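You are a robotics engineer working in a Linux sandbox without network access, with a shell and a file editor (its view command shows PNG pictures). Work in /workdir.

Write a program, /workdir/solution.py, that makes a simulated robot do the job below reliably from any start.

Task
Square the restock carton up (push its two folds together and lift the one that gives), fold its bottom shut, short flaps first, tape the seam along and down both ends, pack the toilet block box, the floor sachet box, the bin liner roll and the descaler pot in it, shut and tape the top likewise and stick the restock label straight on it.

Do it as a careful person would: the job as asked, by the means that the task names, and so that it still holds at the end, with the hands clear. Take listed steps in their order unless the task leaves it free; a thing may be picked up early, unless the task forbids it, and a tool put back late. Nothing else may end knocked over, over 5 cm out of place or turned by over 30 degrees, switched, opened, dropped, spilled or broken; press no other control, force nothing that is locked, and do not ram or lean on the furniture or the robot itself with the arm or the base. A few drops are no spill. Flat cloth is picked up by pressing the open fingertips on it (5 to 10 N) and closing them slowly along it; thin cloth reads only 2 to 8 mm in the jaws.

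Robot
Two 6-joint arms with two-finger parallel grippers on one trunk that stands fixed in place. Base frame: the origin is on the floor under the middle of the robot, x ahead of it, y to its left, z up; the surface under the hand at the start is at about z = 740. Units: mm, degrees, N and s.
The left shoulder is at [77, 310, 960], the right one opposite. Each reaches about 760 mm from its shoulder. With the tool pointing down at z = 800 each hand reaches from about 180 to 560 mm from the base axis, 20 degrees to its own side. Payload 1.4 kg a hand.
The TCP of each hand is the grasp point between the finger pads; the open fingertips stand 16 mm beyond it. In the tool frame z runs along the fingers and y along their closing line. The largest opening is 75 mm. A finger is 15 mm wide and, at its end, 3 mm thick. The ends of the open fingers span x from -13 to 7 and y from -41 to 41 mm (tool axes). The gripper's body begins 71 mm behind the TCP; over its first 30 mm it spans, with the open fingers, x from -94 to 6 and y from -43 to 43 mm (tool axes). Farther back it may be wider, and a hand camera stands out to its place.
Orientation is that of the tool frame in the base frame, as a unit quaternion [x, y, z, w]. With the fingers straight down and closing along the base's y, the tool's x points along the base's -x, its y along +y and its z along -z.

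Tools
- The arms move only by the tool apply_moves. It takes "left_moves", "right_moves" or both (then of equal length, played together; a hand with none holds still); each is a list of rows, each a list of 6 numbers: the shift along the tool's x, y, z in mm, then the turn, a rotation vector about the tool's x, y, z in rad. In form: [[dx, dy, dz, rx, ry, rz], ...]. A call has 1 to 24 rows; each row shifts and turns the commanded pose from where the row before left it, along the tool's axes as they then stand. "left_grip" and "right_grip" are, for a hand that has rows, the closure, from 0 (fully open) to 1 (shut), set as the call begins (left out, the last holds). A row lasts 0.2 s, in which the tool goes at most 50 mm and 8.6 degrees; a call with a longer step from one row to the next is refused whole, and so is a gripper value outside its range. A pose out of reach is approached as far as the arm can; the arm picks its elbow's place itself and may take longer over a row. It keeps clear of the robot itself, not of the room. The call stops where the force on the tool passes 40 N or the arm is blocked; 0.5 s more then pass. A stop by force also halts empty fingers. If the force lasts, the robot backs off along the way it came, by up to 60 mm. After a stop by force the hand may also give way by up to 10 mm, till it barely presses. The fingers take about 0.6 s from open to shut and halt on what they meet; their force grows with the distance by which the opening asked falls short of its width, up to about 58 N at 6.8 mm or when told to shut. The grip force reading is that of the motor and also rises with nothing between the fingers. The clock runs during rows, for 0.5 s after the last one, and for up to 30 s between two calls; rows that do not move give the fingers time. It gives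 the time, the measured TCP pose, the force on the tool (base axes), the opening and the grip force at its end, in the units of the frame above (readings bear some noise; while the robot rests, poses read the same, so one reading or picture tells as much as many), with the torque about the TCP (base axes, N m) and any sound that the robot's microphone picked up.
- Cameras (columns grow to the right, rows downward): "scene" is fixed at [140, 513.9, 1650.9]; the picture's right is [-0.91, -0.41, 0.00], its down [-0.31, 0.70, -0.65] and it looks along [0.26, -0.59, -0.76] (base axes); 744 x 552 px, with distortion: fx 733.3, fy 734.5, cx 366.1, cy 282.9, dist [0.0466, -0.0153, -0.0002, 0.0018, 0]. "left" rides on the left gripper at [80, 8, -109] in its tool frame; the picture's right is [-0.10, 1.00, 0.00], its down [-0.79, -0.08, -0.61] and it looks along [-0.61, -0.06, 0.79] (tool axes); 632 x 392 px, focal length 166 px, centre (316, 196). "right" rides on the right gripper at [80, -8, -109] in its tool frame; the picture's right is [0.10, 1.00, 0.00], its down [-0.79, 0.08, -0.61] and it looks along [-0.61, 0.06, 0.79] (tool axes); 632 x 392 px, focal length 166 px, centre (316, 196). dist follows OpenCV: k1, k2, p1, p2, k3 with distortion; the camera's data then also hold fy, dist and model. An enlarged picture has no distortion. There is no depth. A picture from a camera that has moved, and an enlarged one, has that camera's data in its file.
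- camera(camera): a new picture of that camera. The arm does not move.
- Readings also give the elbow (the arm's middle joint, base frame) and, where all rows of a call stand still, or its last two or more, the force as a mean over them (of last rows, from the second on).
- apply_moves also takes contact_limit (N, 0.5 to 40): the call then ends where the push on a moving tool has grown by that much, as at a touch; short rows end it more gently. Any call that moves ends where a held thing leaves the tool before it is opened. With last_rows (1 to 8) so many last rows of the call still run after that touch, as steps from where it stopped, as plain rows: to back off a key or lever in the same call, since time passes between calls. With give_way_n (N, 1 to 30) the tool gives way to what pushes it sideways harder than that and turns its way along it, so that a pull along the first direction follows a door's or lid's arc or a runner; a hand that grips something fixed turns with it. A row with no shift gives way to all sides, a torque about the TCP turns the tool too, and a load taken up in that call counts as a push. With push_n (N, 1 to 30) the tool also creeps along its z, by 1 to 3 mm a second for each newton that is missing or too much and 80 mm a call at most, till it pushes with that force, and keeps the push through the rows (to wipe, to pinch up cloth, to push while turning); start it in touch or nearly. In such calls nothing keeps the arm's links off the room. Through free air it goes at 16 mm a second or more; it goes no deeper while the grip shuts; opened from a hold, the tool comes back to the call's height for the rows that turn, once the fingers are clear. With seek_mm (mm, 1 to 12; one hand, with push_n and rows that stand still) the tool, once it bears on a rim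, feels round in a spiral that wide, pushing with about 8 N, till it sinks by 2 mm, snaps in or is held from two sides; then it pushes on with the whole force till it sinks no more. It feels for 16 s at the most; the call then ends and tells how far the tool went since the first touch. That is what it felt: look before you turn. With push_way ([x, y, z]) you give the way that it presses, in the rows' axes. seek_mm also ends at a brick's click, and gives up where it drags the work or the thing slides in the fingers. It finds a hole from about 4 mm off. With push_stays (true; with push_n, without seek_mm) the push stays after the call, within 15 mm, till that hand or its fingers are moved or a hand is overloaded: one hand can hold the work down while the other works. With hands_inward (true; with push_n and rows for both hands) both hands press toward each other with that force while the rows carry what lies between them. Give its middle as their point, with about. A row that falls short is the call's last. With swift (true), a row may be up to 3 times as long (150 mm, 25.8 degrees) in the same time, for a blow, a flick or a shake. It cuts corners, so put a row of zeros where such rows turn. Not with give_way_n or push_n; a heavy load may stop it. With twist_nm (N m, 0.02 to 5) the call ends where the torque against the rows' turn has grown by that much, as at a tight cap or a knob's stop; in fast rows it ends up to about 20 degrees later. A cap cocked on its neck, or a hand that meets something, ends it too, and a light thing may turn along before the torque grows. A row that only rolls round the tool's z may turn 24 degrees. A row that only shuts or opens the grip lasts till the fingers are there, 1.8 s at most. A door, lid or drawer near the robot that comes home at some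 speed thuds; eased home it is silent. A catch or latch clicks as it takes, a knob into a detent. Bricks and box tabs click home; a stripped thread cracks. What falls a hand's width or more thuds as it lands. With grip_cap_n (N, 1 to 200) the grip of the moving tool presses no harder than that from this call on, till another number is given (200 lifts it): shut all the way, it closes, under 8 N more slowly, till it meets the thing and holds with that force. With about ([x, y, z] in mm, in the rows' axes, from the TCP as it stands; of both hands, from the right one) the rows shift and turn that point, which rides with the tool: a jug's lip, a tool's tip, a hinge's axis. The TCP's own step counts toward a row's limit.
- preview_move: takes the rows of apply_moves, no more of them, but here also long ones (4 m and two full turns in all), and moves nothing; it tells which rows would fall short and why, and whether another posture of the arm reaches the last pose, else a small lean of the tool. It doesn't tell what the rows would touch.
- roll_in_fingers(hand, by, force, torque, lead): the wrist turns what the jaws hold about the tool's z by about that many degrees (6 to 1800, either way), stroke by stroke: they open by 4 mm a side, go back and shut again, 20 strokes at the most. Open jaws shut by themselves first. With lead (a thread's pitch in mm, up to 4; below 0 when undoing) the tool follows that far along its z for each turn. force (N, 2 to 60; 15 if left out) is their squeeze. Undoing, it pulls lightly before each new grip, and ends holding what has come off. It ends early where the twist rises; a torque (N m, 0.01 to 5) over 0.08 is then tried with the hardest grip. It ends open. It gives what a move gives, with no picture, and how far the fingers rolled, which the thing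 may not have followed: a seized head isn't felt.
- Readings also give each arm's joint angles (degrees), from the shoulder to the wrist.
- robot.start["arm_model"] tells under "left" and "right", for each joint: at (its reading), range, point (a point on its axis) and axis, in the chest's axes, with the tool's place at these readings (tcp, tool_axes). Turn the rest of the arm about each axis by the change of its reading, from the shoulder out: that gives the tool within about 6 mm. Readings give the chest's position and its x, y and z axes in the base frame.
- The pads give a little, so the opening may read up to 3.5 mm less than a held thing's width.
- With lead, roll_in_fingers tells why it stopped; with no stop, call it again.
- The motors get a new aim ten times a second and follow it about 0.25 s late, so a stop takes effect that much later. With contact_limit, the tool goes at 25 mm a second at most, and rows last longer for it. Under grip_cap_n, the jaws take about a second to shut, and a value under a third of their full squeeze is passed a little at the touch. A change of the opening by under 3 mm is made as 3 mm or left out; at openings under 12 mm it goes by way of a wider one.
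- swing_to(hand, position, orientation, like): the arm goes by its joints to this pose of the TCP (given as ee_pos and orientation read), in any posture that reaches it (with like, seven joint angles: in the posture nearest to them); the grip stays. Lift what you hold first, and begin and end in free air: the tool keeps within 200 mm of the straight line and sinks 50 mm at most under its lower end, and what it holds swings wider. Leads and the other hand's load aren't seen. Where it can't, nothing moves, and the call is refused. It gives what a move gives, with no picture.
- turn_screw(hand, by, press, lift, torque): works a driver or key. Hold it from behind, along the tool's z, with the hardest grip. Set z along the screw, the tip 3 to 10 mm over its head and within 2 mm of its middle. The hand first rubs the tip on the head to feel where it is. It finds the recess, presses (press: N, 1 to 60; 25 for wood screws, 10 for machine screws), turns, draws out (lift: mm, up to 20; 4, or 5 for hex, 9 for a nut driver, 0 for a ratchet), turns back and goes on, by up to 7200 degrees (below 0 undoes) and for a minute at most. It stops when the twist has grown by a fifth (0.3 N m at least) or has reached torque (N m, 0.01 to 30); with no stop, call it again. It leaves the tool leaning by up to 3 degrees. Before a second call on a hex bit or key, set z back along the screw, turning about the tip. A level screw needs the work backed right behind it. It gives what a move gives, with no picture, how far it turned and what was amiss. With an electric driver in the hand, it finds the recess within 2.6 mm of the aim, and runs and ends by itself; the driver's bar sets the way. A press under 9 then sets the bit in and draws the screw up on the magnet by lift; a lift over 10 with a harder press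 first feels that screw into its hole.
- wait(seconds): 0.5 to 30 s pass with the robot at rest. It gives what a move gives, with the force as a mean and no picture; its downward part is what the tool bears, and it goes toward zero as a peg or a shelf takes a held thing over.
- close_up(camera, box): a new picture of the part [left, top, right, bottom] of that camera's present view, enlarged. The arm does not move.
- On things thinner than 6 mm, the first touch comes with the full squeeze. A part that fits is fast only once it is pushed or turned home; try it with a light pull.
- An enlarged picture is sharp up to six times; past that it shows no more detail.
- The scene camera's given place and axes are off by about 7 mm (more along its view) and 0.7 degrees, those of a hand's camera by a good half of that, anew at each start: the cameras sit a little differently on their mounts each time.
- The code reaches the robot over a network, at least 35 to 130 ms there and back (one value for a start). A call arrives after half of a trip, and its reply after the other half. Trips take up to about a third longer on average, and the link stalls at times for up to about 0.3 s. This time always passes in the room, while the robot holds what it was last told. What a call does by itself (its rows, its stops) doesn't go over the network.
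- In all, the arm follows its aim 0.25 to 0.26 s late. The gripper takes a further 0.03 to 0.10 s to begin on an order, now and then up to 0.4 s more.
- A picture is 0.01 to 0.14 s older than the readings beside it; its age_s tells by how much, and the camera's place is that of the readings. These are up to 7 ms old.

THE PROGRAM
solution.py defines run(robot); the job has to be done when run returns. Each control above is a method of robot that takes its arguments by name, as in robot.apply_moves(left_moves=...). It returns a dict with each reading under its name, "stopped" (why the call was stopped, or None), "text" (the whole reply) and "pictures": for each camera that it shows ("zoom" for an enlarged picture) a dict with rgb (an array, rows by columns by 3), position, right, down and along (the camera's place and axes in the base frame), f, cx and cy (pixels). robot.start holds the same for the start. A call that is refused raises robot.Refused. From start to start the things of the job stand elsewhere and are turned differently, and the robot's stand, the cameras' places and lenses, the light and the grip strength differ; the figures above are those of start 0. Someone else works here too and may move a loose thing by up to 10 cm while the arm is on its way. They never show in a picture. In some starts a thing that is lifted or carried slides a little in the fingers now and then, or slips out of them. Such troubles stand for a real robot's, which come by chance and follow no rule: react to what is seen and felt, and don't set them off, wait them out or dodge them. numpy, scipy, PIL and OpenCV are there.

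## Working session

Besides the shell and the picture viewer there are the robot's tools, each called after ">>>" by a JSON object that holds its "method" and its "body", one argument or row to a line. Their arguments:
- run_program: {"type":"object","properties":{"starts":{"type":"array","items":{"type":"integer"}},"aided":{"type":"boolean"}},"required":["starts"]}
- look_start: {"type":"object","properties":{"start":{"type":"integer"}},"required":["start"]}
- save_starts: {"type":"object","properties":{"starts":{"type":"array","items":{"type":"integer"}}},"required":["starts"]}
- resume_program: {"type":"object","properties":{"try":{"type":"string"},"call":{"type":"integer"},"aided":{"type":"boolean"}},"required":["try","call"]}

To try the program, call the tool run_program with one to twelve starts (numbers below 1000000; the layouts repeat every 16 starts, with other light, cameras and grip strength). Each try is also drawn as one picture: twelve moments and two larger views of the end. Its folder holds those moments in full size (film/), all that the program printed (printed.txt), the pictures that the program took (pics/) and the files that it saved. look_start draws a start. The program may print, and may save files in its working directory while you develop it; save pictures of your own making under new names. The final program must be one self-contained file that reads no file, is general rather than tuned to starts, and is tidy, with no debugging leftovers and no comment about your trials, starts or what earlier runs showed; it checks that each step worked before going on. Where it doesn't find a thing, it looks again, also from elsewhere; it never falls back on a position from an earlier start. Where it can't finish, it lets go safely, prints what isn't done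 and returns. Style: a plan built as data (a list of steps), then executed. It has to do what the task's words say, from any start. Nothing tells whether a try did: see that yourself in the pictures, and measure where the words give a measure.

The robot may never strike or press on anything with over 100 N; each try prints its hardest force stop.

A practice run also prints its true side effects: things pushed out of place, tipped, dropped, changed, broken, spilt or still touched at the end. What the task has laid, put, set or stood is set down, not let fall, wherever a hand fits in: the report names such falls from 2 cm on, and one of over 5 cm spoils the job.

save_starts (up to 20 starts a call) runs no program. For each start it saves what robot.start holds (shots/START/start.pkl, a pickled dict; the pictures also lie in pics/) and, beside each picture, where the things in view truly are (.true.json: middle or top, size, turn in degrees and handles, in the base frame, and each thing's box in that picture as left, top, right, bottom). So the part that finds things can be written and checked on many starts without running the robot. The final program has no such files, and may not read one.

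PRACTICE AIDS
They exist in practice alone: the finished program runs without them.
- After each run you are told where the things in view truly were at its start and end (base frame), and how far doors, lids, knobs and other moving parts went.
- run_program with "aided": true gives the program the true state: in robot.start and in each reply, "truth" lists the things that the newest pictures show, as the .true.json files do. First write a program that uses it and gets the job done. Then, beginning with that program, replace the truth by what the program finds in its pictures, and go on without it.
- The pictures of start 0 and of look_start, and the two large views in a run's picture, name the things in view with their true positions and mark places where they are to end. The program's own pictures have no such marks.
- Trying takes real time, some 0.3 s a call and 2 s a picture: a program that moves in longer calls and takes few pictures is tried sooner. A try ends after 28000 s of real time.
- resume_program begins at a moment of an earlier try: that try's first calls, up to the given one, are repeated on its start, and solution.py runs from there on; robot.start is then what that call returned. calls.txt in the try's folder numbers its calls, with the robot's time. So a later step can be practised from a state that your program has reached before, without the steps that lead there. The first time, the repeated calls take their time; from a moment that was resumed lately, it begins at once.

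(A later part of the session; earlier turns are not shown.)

```bash
cd /workdir && wc -l core.py sight.py carton.py scene.py job.py devjob.py solution.py
```

```text
   420 core.py
   394 sight.py
   185 carton.py
   490 scene.py
   755 job.py
   113 devjob.py
     6 solution.py
  2363 total
```

```bash
cd /workdir && sed -n 1,420p core.py
```

```text
import cv2
import numpy as np
from scipy import ndimage, optimize, sparse, spatial
from scipy.spatial.transform import Rotation

UP = np.array([0.0, 0.0, 1.0])
NONE = np.zeros(3)
TABLE = 740.0
RANDOM = np.random.default_rng(0)


class Failed(Exception):
    """A step did not work."""


# ---------------------------------------------------------------- geometry

def unit(v):
    v = np.asarray(v, float)
    return v / np.linalg.norm(v, axis=-1, keepdims=True)


def cos(deg):
    return np.cos(np.radians(deg))


def sin(deg):
    return np.sin(np.radians(deg))


def wrap(deg, period=360):
    return (deg + period / 2) % period - period / 2


def level(heading):
    """Horizontal unit vector(s) with this heading."""
    return np.stack([cos(heading), sin(heading), 0.0 * np.asarray(heading)], -1)


def heading(v):
    return np.degrees(np.arctan2(v[..., 1], v[..., 0]))


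def spin(axis, deg):
    """Rotation matrices about an axis."""
    vectors = unit(axis) * np.radians(deg)[..., None]
    return Rotation.from_rotvec(vectors.reshape(-1, 3)).as_matrix().reshape(vectors.shape + (3,))


def axes(z, x):
    """Rotation whose z is given and whose x is as near as can be to the one given."""
    z, x = np.broadcast_arrays(unit(z), x)
    y = unit(np.cross(z, x))
    return np.stack([np.cross(y, z), y, z], -1)


def leaning(head, tilt, roll):
    """Fingers down, then leaning by `tilt` toward the heading `head`, rolled about their own line."""
    return spin(UP, head) @ spin([0, -1, 0], tilt) @ np.diag([-1.0, 1, -1]) @ spin(UP, roll)


def grid(*values):
    return [v.ravel() for v in np.meshgrid(*values, indexing='ij')]


def pose(point, R=np.eye(3), at=NONE):
    """Pose(s) with orientation R that put the local point `at` on `point`."""
    origin = point - (R @ np.asarray(at, float)[..., None])[..., 0]
    T = np.zeros(origin.shape[:-1] + (4, 4))
    T[..., :3, :3], T[..., :3, 3], T[..., 3, 3] = R, origin, 1
    return T


def place(T, points):
    return np.asarray(points, float) @ np.swapaxes(T[..., :3, :3], -1, -2) + (
        T[..., :3, 3] if np.ndim(points) == 1 else T[..., None, :3, 3])


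def shifted(T, by):
    return pose(T[..., :3, 3] + by, T[..., :3, :3])


def step(A, B):
    """Shift and rotation vector that lead from pose A to pose B, in A's axes."""
    D = np.linalg.inv(A) @ B
    return np.r_[D[:3, 3], Rotation.from_matrix(D[:3, :3]).as_rotvec()]


def motion(steps):
    """Pose(s) for a shift and a rotation vector."""
    return pose(steps[..., :3], Rotation.from_rotvec(steps[..., 3:]).as_matrix())


def between(A, B, t):
    return A @ motion(step(A, B) * t)


def pieces(A, B, mm, deg):
    """How many steps of this length and angle it takes from A to B."""
    s = step(A, B)
    return int(np.ceil(max(np.linalg.norm(s[:3]) / mm, np.degrees(np.linalg.norm(s[3:])) / deg, 1)))


def block(T, size, centre=NONE):
    """An obstacle: a box of this size about a point of the frame T."""
    return place(T, centre), T[:3, :3], np.asarray(size) / 2


def clearance(centres, radii, obstacles):
    """Smallest gap between spheres and obstacles, which are blocks or (centres, radii) of spheres."""
    c = centres.astype(np.float32)
    gap = np.full(c.shape[:-1], 999, np.float32)
    for obstacle in obstacles:
        parts = [np.asarray(part, np.float32) for part in obstacle]
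        if len(parts) == 3:
            d = np.abs((c - parts[0]) @ parts[1]) - parts[2]
            out = np.maximum(d, 0)
            deep = np.maximum(np.maximum(d[..., 0], d[..., 1]), d[..., 2])
            gap = np.minimum(gap, np.sqrt(np.einsum('...i,...i', out, out)) + np.minimum(deep, 0))
        else:
            d = (c * c).sum(-1)[..., None] - 2 * c @ parts[0].T + (parts[0] ** 2).sum(-1)
            gap = np.minimum(gap, (np.sqrt(np.maximum(d, 0)) - parts[1]).min(-1))
    return (gap - radii).min(-1)


# ---------------------------------------------------------------- arms

LOW = np.array([-148, -88, 2, -88, 2, -118.0])
HIGH = np.array([173, 118, 175, 88, 178, 118.0])
UPPER, FORE, FORE_BEND, WRIST, HAND, HAND_ASIDE = 264.0, 252.3, 13.76, 73.8, 166.4, 44.2
FRICTION = np.array([0.26, 0.72, 0.5, 0.45, 0.45, 0.35])        # degrees by which a joint trails
STIFFNESS = np.array([80, 80, 80, 11.5, 11.5, 11.0])            # N m per radian
SWEEP = np.array([8, 8, 6, 4, 3, 2.5])                          # mm that a degree sweeps
TIP = np.array([-1.0, 0.0, 13.0])
FINGER = [(-4, 12, 3), (2, 12, 3), (-14, 0, 4), (2, 0, 4), (-23, -10, 5), (2, -10, 5), (-31, -20, 6.5),
          (-14, -20, 6.5), (1, -20, 6.5), (-42, -30, 8.5), (0, -30, 8.5), (-54, -40, 11), (-28, -40, 11),
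          (-1, -40, 11), (-80, -60, 16), (-44, -60, 16), (-6, -60, 16)]
TRUNK = [block(pose([0, 0, 895]), (250, 800, 40)), block(pose([-30, 0, 1250]), (120, 140, 700)),
         block(pose([0, 0, 431]), (336, 880, 862))]
NOTHING = np.zeros((0, 4))


def stances(apart=12):
    """Orientations of a hand, evenly spread from pointing down to a little above level."""
    head, tilt = np.transpose([(head, tilt) for tilt in range(0, 100, apart)
                               for head in np.linspace(0, 360, int(360 / apart * sin(tilt)) + 1, endpoint=False)])
    return (leaning(head, tilt, 0.0)[:, None] @ spin(UP, np.arange(0, 360, apart))).reshape(-1, 3, 3)


STANCES = stances()
TURNS, NEIGHBOURS = spatial.cKDTree(STANCES.reshape(-1, 9)).query(STANCES.reshape(-1, 9), 20)
TURNS = 8 * TURNS ** 2


class Arm:
    """Shape, kinematics and state of one arm. Poses are true ones: the readings, corrected."""

    def __init__(self, name):
        self.name, self.side = name, 1 if name == 'left' else -1
        self.offset, self.base, self.lens = np.zeros(6), np.zeros(3), np.eye(4)
        self.held, self.weight = NOTHING, (0.0, NONE)
        self.point, self.push, self.lead = TIP, NONE, np.zeros(6)
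        self.read = self.sent = self.aim = self.width = self.force = self.tint = self.eye = self.focal = None

    def links(self, q, true=True):
        """Shoulder, elbow, wrist joints and tool pose for these joint angles."""
        out, across = level(-self.side * q[..., 0]), level(90 - self.side * q[..., 0])

        def along(deg):
            return sin(deg)[..., None] * out + cos(deg)[..., None] * UP

        pitch, yaw, roll = q[..., 1:4].sum(-1), self.side * (q[..., 4:5] - 90), -self.side * q[..., 5:6]
        shoulder = np.array([60, 300 * self.side, 960]) + self.base * true + 20 * out
        elbow = shoulder + UPPER * along(q[..., 1])
        knuckle = elbow + FORE * along(q[..., 1] + q[..., 2] - FORE_BEND)
        wrist = knuckle + WRIST * along(pitch)
        z, n = along(pitch) * cos(yaw) + across * sin(yaw), along(pitch - 90)
        x = -n * cos(roll) - np.cross(z, n) * sin(roll)
        return shoulder, elbow, knuckle, wrist, pose(wrist + HAND * z + HAND_ASIDE * x, axes(z, x))

    def tool(self, q, true=True):
        return self.links(q, true)[-1]

    def joints(self, T, true=True):
        """Joint angles for tool poses, and how far inside their ranges they are."""
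        x, z = T[..., :3, 0], T[..., :3, 2]
        w = T[..., :3, 3] - HAND * z - HAND_ASIDE * x - [60, 300 * self.side, 960] - self.base * true
        turn = heading(w)
        pitch = np.degrees(np.arctan2((z * level(turn)).sum(-1), z[..., 2]))
        pitch = wrap(pitch - 110) + 110
        yaw = np.degrees(np.arcsin(np.clip((z * level(turn + 90)).sum(-1), -1, 1)))
        r = np.hypot(w[..., 0], w[..., 1]) - 20 - WRIST * sin(pitch)
        h = w[..., 2] - WRIST * cos(pitch)
        bend = np.degrees(np.arccos(np.clip((r ** 2 + h ** 2 - UPPER ** 2 - FORE ** 2) / (2 * UPPER * FORE), -1, cos(12))))
        lift = np.degrees(np.arctan2(r, h) - np.arctan2(FORE * sin(bend), UPPER + FORE * cos(bend)))
        m = cos(pitch)[..., None] * level(turn) - sin(pitch)[..., None] * UP
        roll = np.degrees(np.arctan2((np.cross(m, x) * z).sum(-1), (m * x).sum(-1)))
        q = np.stack([-self.side * turn, lift, bend + FORE_BEND, pitch - lift - bend - FORE_BEND,
                      90 + self.side * yaw, -self.side * roll], -1)
        room = np.minimum(q - LOW - self.offset.clip(0), HIGH + self.offset.clip(None, 0) - q).min(-1)
        return q, np.minimum(room, bend - 24)

    @property
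    def q(self):
        return self.read + self.offset

    @property
    def now(self):
        return self.tool(self.q)

    @property
    def tip(self):
        return place(self.now, TIP)

    @property
    def working(self):
        """Where the tool's working point is."""
        return place(self.now, self.point)

    def flex(self, q, force, at):
        """Degrees by which the joints give when the tool's point `at` exerts this force."""
        points = place(self.tool(q + np.r_[np.zeros((1, 6)), np.eye(6) * 0.01]), at)
        return np.degrees((points[1:] - points[0]) @ force / np.radians(10) / STIFFNESS)

    def strength(self, T, way):
        """The hardest push from this pose for which the joints need not give so far that the arm counts as blocked."""
        q = self.joints(T)[0]
        give = step(self.tool(q), self.tool(q + self.flex(q, 20 * way, TIP)))
        return 20 * min(105 / np.linalg.norm(give[:3]), 0.385 / np.linalg.norm(give[3:]))

    def hand(self, width=None, bare=0):
        """Spheres (x, y, z, r) that fill the gripper and its load, less `bare` mm of the fingertips."""
        half = (self.width if width is None else width) / 2
        balls = [(x, s * (half + min(r * (0.5 if z > 5 else 0.9), 10)), z, r)
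                 for x, z, r in FINGER for s in (1, -1) if z <= 15 - bare]
        balls += [(x, y, -82, 22) for x in (-76, -44, -12) for y in (-22, 22)]
        balls += [(-44, 0, -112, 31), (-44, 0, -140, 31), (87, 8 * self.side, -123, 21)]
        balls += [(x, 8 * self.side, -127, 9) for x in (10, 35, 58)]
        return np.r_[balls, self.held]

    def spheres(self, q, hand):
        shoulder, elbow, knuckle, wrist, T = self.links(q)
        out = level(-self.side * q[..., 0])
        over_elbow, over_wrist = (sin(pitch) * UP - cos(pitch) * out
                                  for pitch in (q[..., 1:3].sum(-1)[..., None], q[..., 1:4].sum(-1)[..., None]))
        bend, motor = elbow + 60 * over_elbow, wrist + 70 * over_wrist
        limbs = [shoulder + (elbow - shoulder) * t for t in (0.4, 0.7, 1)]
        limbs += [bend + (knuckle - bend) * t for t in (0.1, 0.3, 0.5, 0.75, 1)]
        limbs += [(knuckle + motor) / 2, motor, wrist]
        centres = np.concatenate([np.stack(limbs, -2), place(T, hand[:, :3])], -2)
        return centres, np.r_[45, 45, 50, 48, 42, 40, 38, 42, 40, 40, 38, hand[:, 3]]

    def gap(self, q, hand, obstacles):
        """Smallest gap between the arm and the obstacles, or between its hand and its own upper arm."""
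        centres, radii = self.spheres(q, hand)
        upper, outer = unit(centres[..., :1, :] - centres[..., 2:3, :]), centres[..., 11:, :] - centres[..., 2:3, :]
        outer -= (outer * upper).sum(-1, keepdims=True).clip(0, UPPER) * upper
        return np.minimum(clearance(centres, radii, obstacles), (np.linalg.norm(outer, axis=-1) - 50 - radii[11:]).min(-1))

    def body(self, T=None, width=None, berth=32):
        """The arm as an obstacle, where it is or with its tool at T."""
        centres, radii = self.spheres(self.q if T is None else self.joints(T)[0], self.hand(width))
        more = np.where(radii >= 16, berth, radii)
        more[len(radii) - len(self.held):] = 10
        return centres, radii + more

    def rate(self, tracks, obstacles, hand):
        """Score candidate tracks (N, K, 4, 4) by joint room and by clearance; 0 is just feasible.

        `obstacles` holds one list for each of the K moments."""
        q, room = self.joints(tracks)
        jump = np.abs(np.diff(q, axis=1)).max((1, 2), initial=0)
        room = np.minimum(room.min(1), 70 - jump)
        gap = np.full(len(tracks), 25.0)
        for k in np.argsort(np.abs(np.linspace(-1, 1, tracks.shape[1])))[::-1]:
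            alive = (room > 0) & (gap > -10)
            if alive.any():
                gap[alive] = np.minimum(gap[alive], self.gap(q[alive, k], hand, obstacles[k]))
        return np.minimum(room / 15, np.where(room > 0, gap / 12, -1))

    def stroke(self, points, obstacles, hand, liking=0, tip=TIP):
        """Poses that lead the fingertip through the points, turning the hand as little as room allows."""
        tracks = pose(np.asarray(points)[:, None], STANCES, tip)
        scores = np.array([self.rate(T[:, None], [near], hand) for T, near in zip(tracks, obstacles)])
        costs = np.where(scores > 0, 1 / scores.clip(0.02, 1.5) ** 2, 1e4 - scores) - liking
        total, back = costs[0], []
        for cost in costs[1:]:
            ways = total[NEIGHBOURS] + TURNS
            back.append(NEIGHBOURS[np.arange(len(ways)), ways.argmin(1)])
            total = ways.min(1) + cost
        picks = [total.argmin()]
        for before in back[::-1]:
            picks.insert(0, before[picks[0]])
        moments = np.arange(len(picks))
        return tracks[moments, picks], scores[moments, picks].min()

    def route(self, goal, obstacles, hand, want=25):
        """Tool poses along a free way through joint space, found on a random road map."""
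        ends = np.array([self.joints(self.aim)[0], self.joints(goal)[0]])
        tight = self.gap(ends, hand, obstacles) - 3

        def free(q):
            away = np.linalg.norm((q[:, None] - ends) * SWEEP, axis=-1)
            return self.gap(q, hand, obstacles) >= (tight + away / 12).min(1).clip(None, want)

        def line(a, b, mm):
            return np.linspace(a, b, int(np.linalg.norm((b - a) * SWEEP) / mm) + 2)

        for count, stride in ((0, 1), (200, 3000), (400, 400), (900, 100), (900, 100)):
            about = ends[0] + RANDOM.uniform(-0.5, 1.5, (count, 1)).clip(0, 1) * (ends[1] - ends[0])
            nodes = about + RANDOM.normal(size=(count, 6)) * RANDOM.uniform(15, 190, (count, 1)) / SWEEP
            nodes = nodes.clip(LOW + [8, 8, 35, 10, 14, 10], HIGH - [8, 8, 8, 10, 14, 10])
            nodes = np.r_[ends, nodes[free(nodes) & (np.abs(self.joints(self.tool(nodes))[0] - nodes) < 1).all(1)]]
            cost = spatial.distance.cdist(nodes * SWEEP, nodes * SWEEP)
            cost, tried = 40 + cost + cost ** 2 / stride, set()
            for _ in range(250):
                before = sparse.csgraph.dijkstra(cost, indices=1, return_predecessors=True)[1]
                if before[0] < 0:
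                    break
                chain = [0]
                while chain[-1] != 1:
                    chain.append(before[chain[-1]])
                edges = list(zip(chain, chain[1:]))
                for a, b in set(edges) - tried:
                    cost[a, b] = cost[b, a] = cost[a, b] * free(line(nodes[a], nodes[b], 14)).all()
                tried.update(edges)
                if all(cost[edge] for edge in edges):
                    return self.tool(np.concatenate([line(nodes[a], nodes[b], 30)[1:] for a, b in edges]))
        raise Failed(f'no free way for the {self.name} arm')


class Rig:
    """Moves the soft arms along true poses, leading the joints by their friction and their load."""

    def __init__(self, robot):
        self.robot, self.heard = robot, ''
        self.left, self.right = self.arms = Arm('left'), Arm('right')
        self.take(robot.start)
        for arm in self.arms:
            self.rest(arm)

    def take(self, reply):
        for arm in self.arms:
            if arm.name + '_ee_pos' in reply:
                R = Rotation.from_quat(reply[arm.name + '_orientation']).as_matrix()
                arm.read = arm.joints(pose(reply[arm.name + '_ee_pos'], R), true=False)[0]
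                arm.width = reply[arm.name + '_gripper_width']
                arm.force = np.array(reply[arm.name + '_contact_force'])
        return reply

    def other(self, arm):
        return self.right if arm is self.left else self.left

    @staticmethod
    def rest(arm):
        arm.aim, arm.sent, arm.lead, arm.push = arm.now, arm.tool(arm.read, true=False), np.zeros(6), NONE

    def realign(self, arm):
        """Make the robot's commanded pose the one that the arm is in, whatever a stop has made of it."""
        self.rest(arm)
        turn = Rotation.from_matrix(arm.sent[:3, :3]).as_quat()
        self.take(self.robot.swing_to(hand=arm.name, position=arm.sent[:3, 3].tolist(), orientation=turn.tolist(),
                                      like=np.insert(arm.read, 2, 0).tolist()))

    def move(self, tracks, push=None, width=None, mm=32, deg=6, **options):
        """Lead the arms together through their poses, ramping to the given pushes (N)."""
        push, width, self.heard = push or {}, width or {}, ''
        tracks = {arm: np.r_[[arm.aim], np.reshape(track, (-1, 4, 4))] for arm, track in tracks.items()}
        legs = len(next(iter(tracks.values()))) - 1
        pushes = {arm: np.r_[[arm.push], push[arm]] if np.ndim(push.get(arm)) == 2
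                  else np.linspace(arm.push, push.get(arm, arm.push), legs + 1) for arm in tracks}
        counts = [max(max(pieces(*tracks[arm][k:k + 2], mm, deg), int(np.ptp(pushes[arm][k:k + 2], axis=0).max() / 2))
                      for arm in tracks) for k in range(legs)]
        plans = {arm: self.commands(arm, tracks[arm], pushes[arm], counts) for arm in tracks}
        rows = [{arm: plan[0] for arm, plan in plans.items()}]
        for k in range(1, sum(counts) + 1):
            n = max(pieces(plan[k - 1][0], plan[k][0], 48, 8.3) for plan in plans.values())
            rows += [{arm: (between(plan[k - 1][0], plan[k][0], (i + 1) / n), *plan[k][1:])
                      for arm, plan in plans.items()} for i in range(n)]
        for first in range(0, len(rows) - 1, 24):
            part, call = rows[first:first + 25], dict(options)
            for arm in tracks:
                call[arm.name + '_moves'] = [step(a[arm][0], b[arm][0]).tolist() for a, b in zip(part, part[1:])]
                if arm in width:
                    call[arm.name + '_grip'] = 1 - width[arm] / 75
            reply = self.take(self.robot.apply_moves(**call))
            for arm in tracks:
                arm.sent, arm.aim, arm.lead, arm.push = part[-1][arm]
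            self.heard += ' '.join(line for line in reply['text'].splitlines() if 'heard' in line)
            if reply['stopped'] or 'out of reach' in reply['text']:
                for arm in self.arms if reply['stopped'] else tracks:
                    (self.rest if reply['stopped'] else self.realign)(arm)
                raise Failed(f"the robot stopped: {reply['stopped'] or 'a pose was out of reach'}")

    @staticmethod
    def commands(arm, track, pushes, counts):
        """(pose to send, true aim, friction lead, push) for each row of a track."""
        aims = [between(track[k], track[k + 1], (i + 1) / n) for k, n in enumerate(counts) for i in range(n)]
        forces = np.concatenate([np.linspace(pushes[k], pushes[k + 1], n + 1)[1:] for k, n in enumerate(counts)])
        qs = arm.joints(np.array([arm.aim] + aims))[0]
        reached = arm.tool(qs[1:].clip(LOW + arm.offset, HIGH + arm.offset))
        if np.linalg.norm((reached - aims)[:, :3, 3], axis=1).max() > 35:
            raise Failed(f'a pose is out of reach of the {arm.name} arm')
        plan = [(arm.sent, arm.aim, arm.lead, arm.push)]
        for aim, q, moved, force in zip(aims, qs[1:], np.diff(qs, axis=0), forces):
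            lead = np.clip(plan[-1][2] + 2 * moved, -FRICTION, FRICTION)
            give = arm.flex(q, force, arm.point) + arm.flex(q, UP * arm.weight[0], arm.weight[1])
            order = np.clip(q - arm.offset + lead + give, LOW + 0.3, HIGH - 0.3)
            plan.append((arm.tool(order, true=False), aim, lead, force))
        return plan

    def go(self, arm, track, push=None, width=None, **options):
        self.move({arm: track}, None if push is None else {arm: np.asarray(push, float)},
                  None if width is None else {arm: width}, **options)

    def travel(self, arm, goal, obstacles, width=None):
        """Go to a pose through free air."""
        hand = np.r_[arm.hand(), arm.hand(width)] if width is not None else arm.hand()
        way = arm.route(goal, [*obstacles, *TRUNK, self.other(arm).body(berth=45)], hand)
        self.go(arm, way, push=NONE, width=width, mm=40, deg=7)
```

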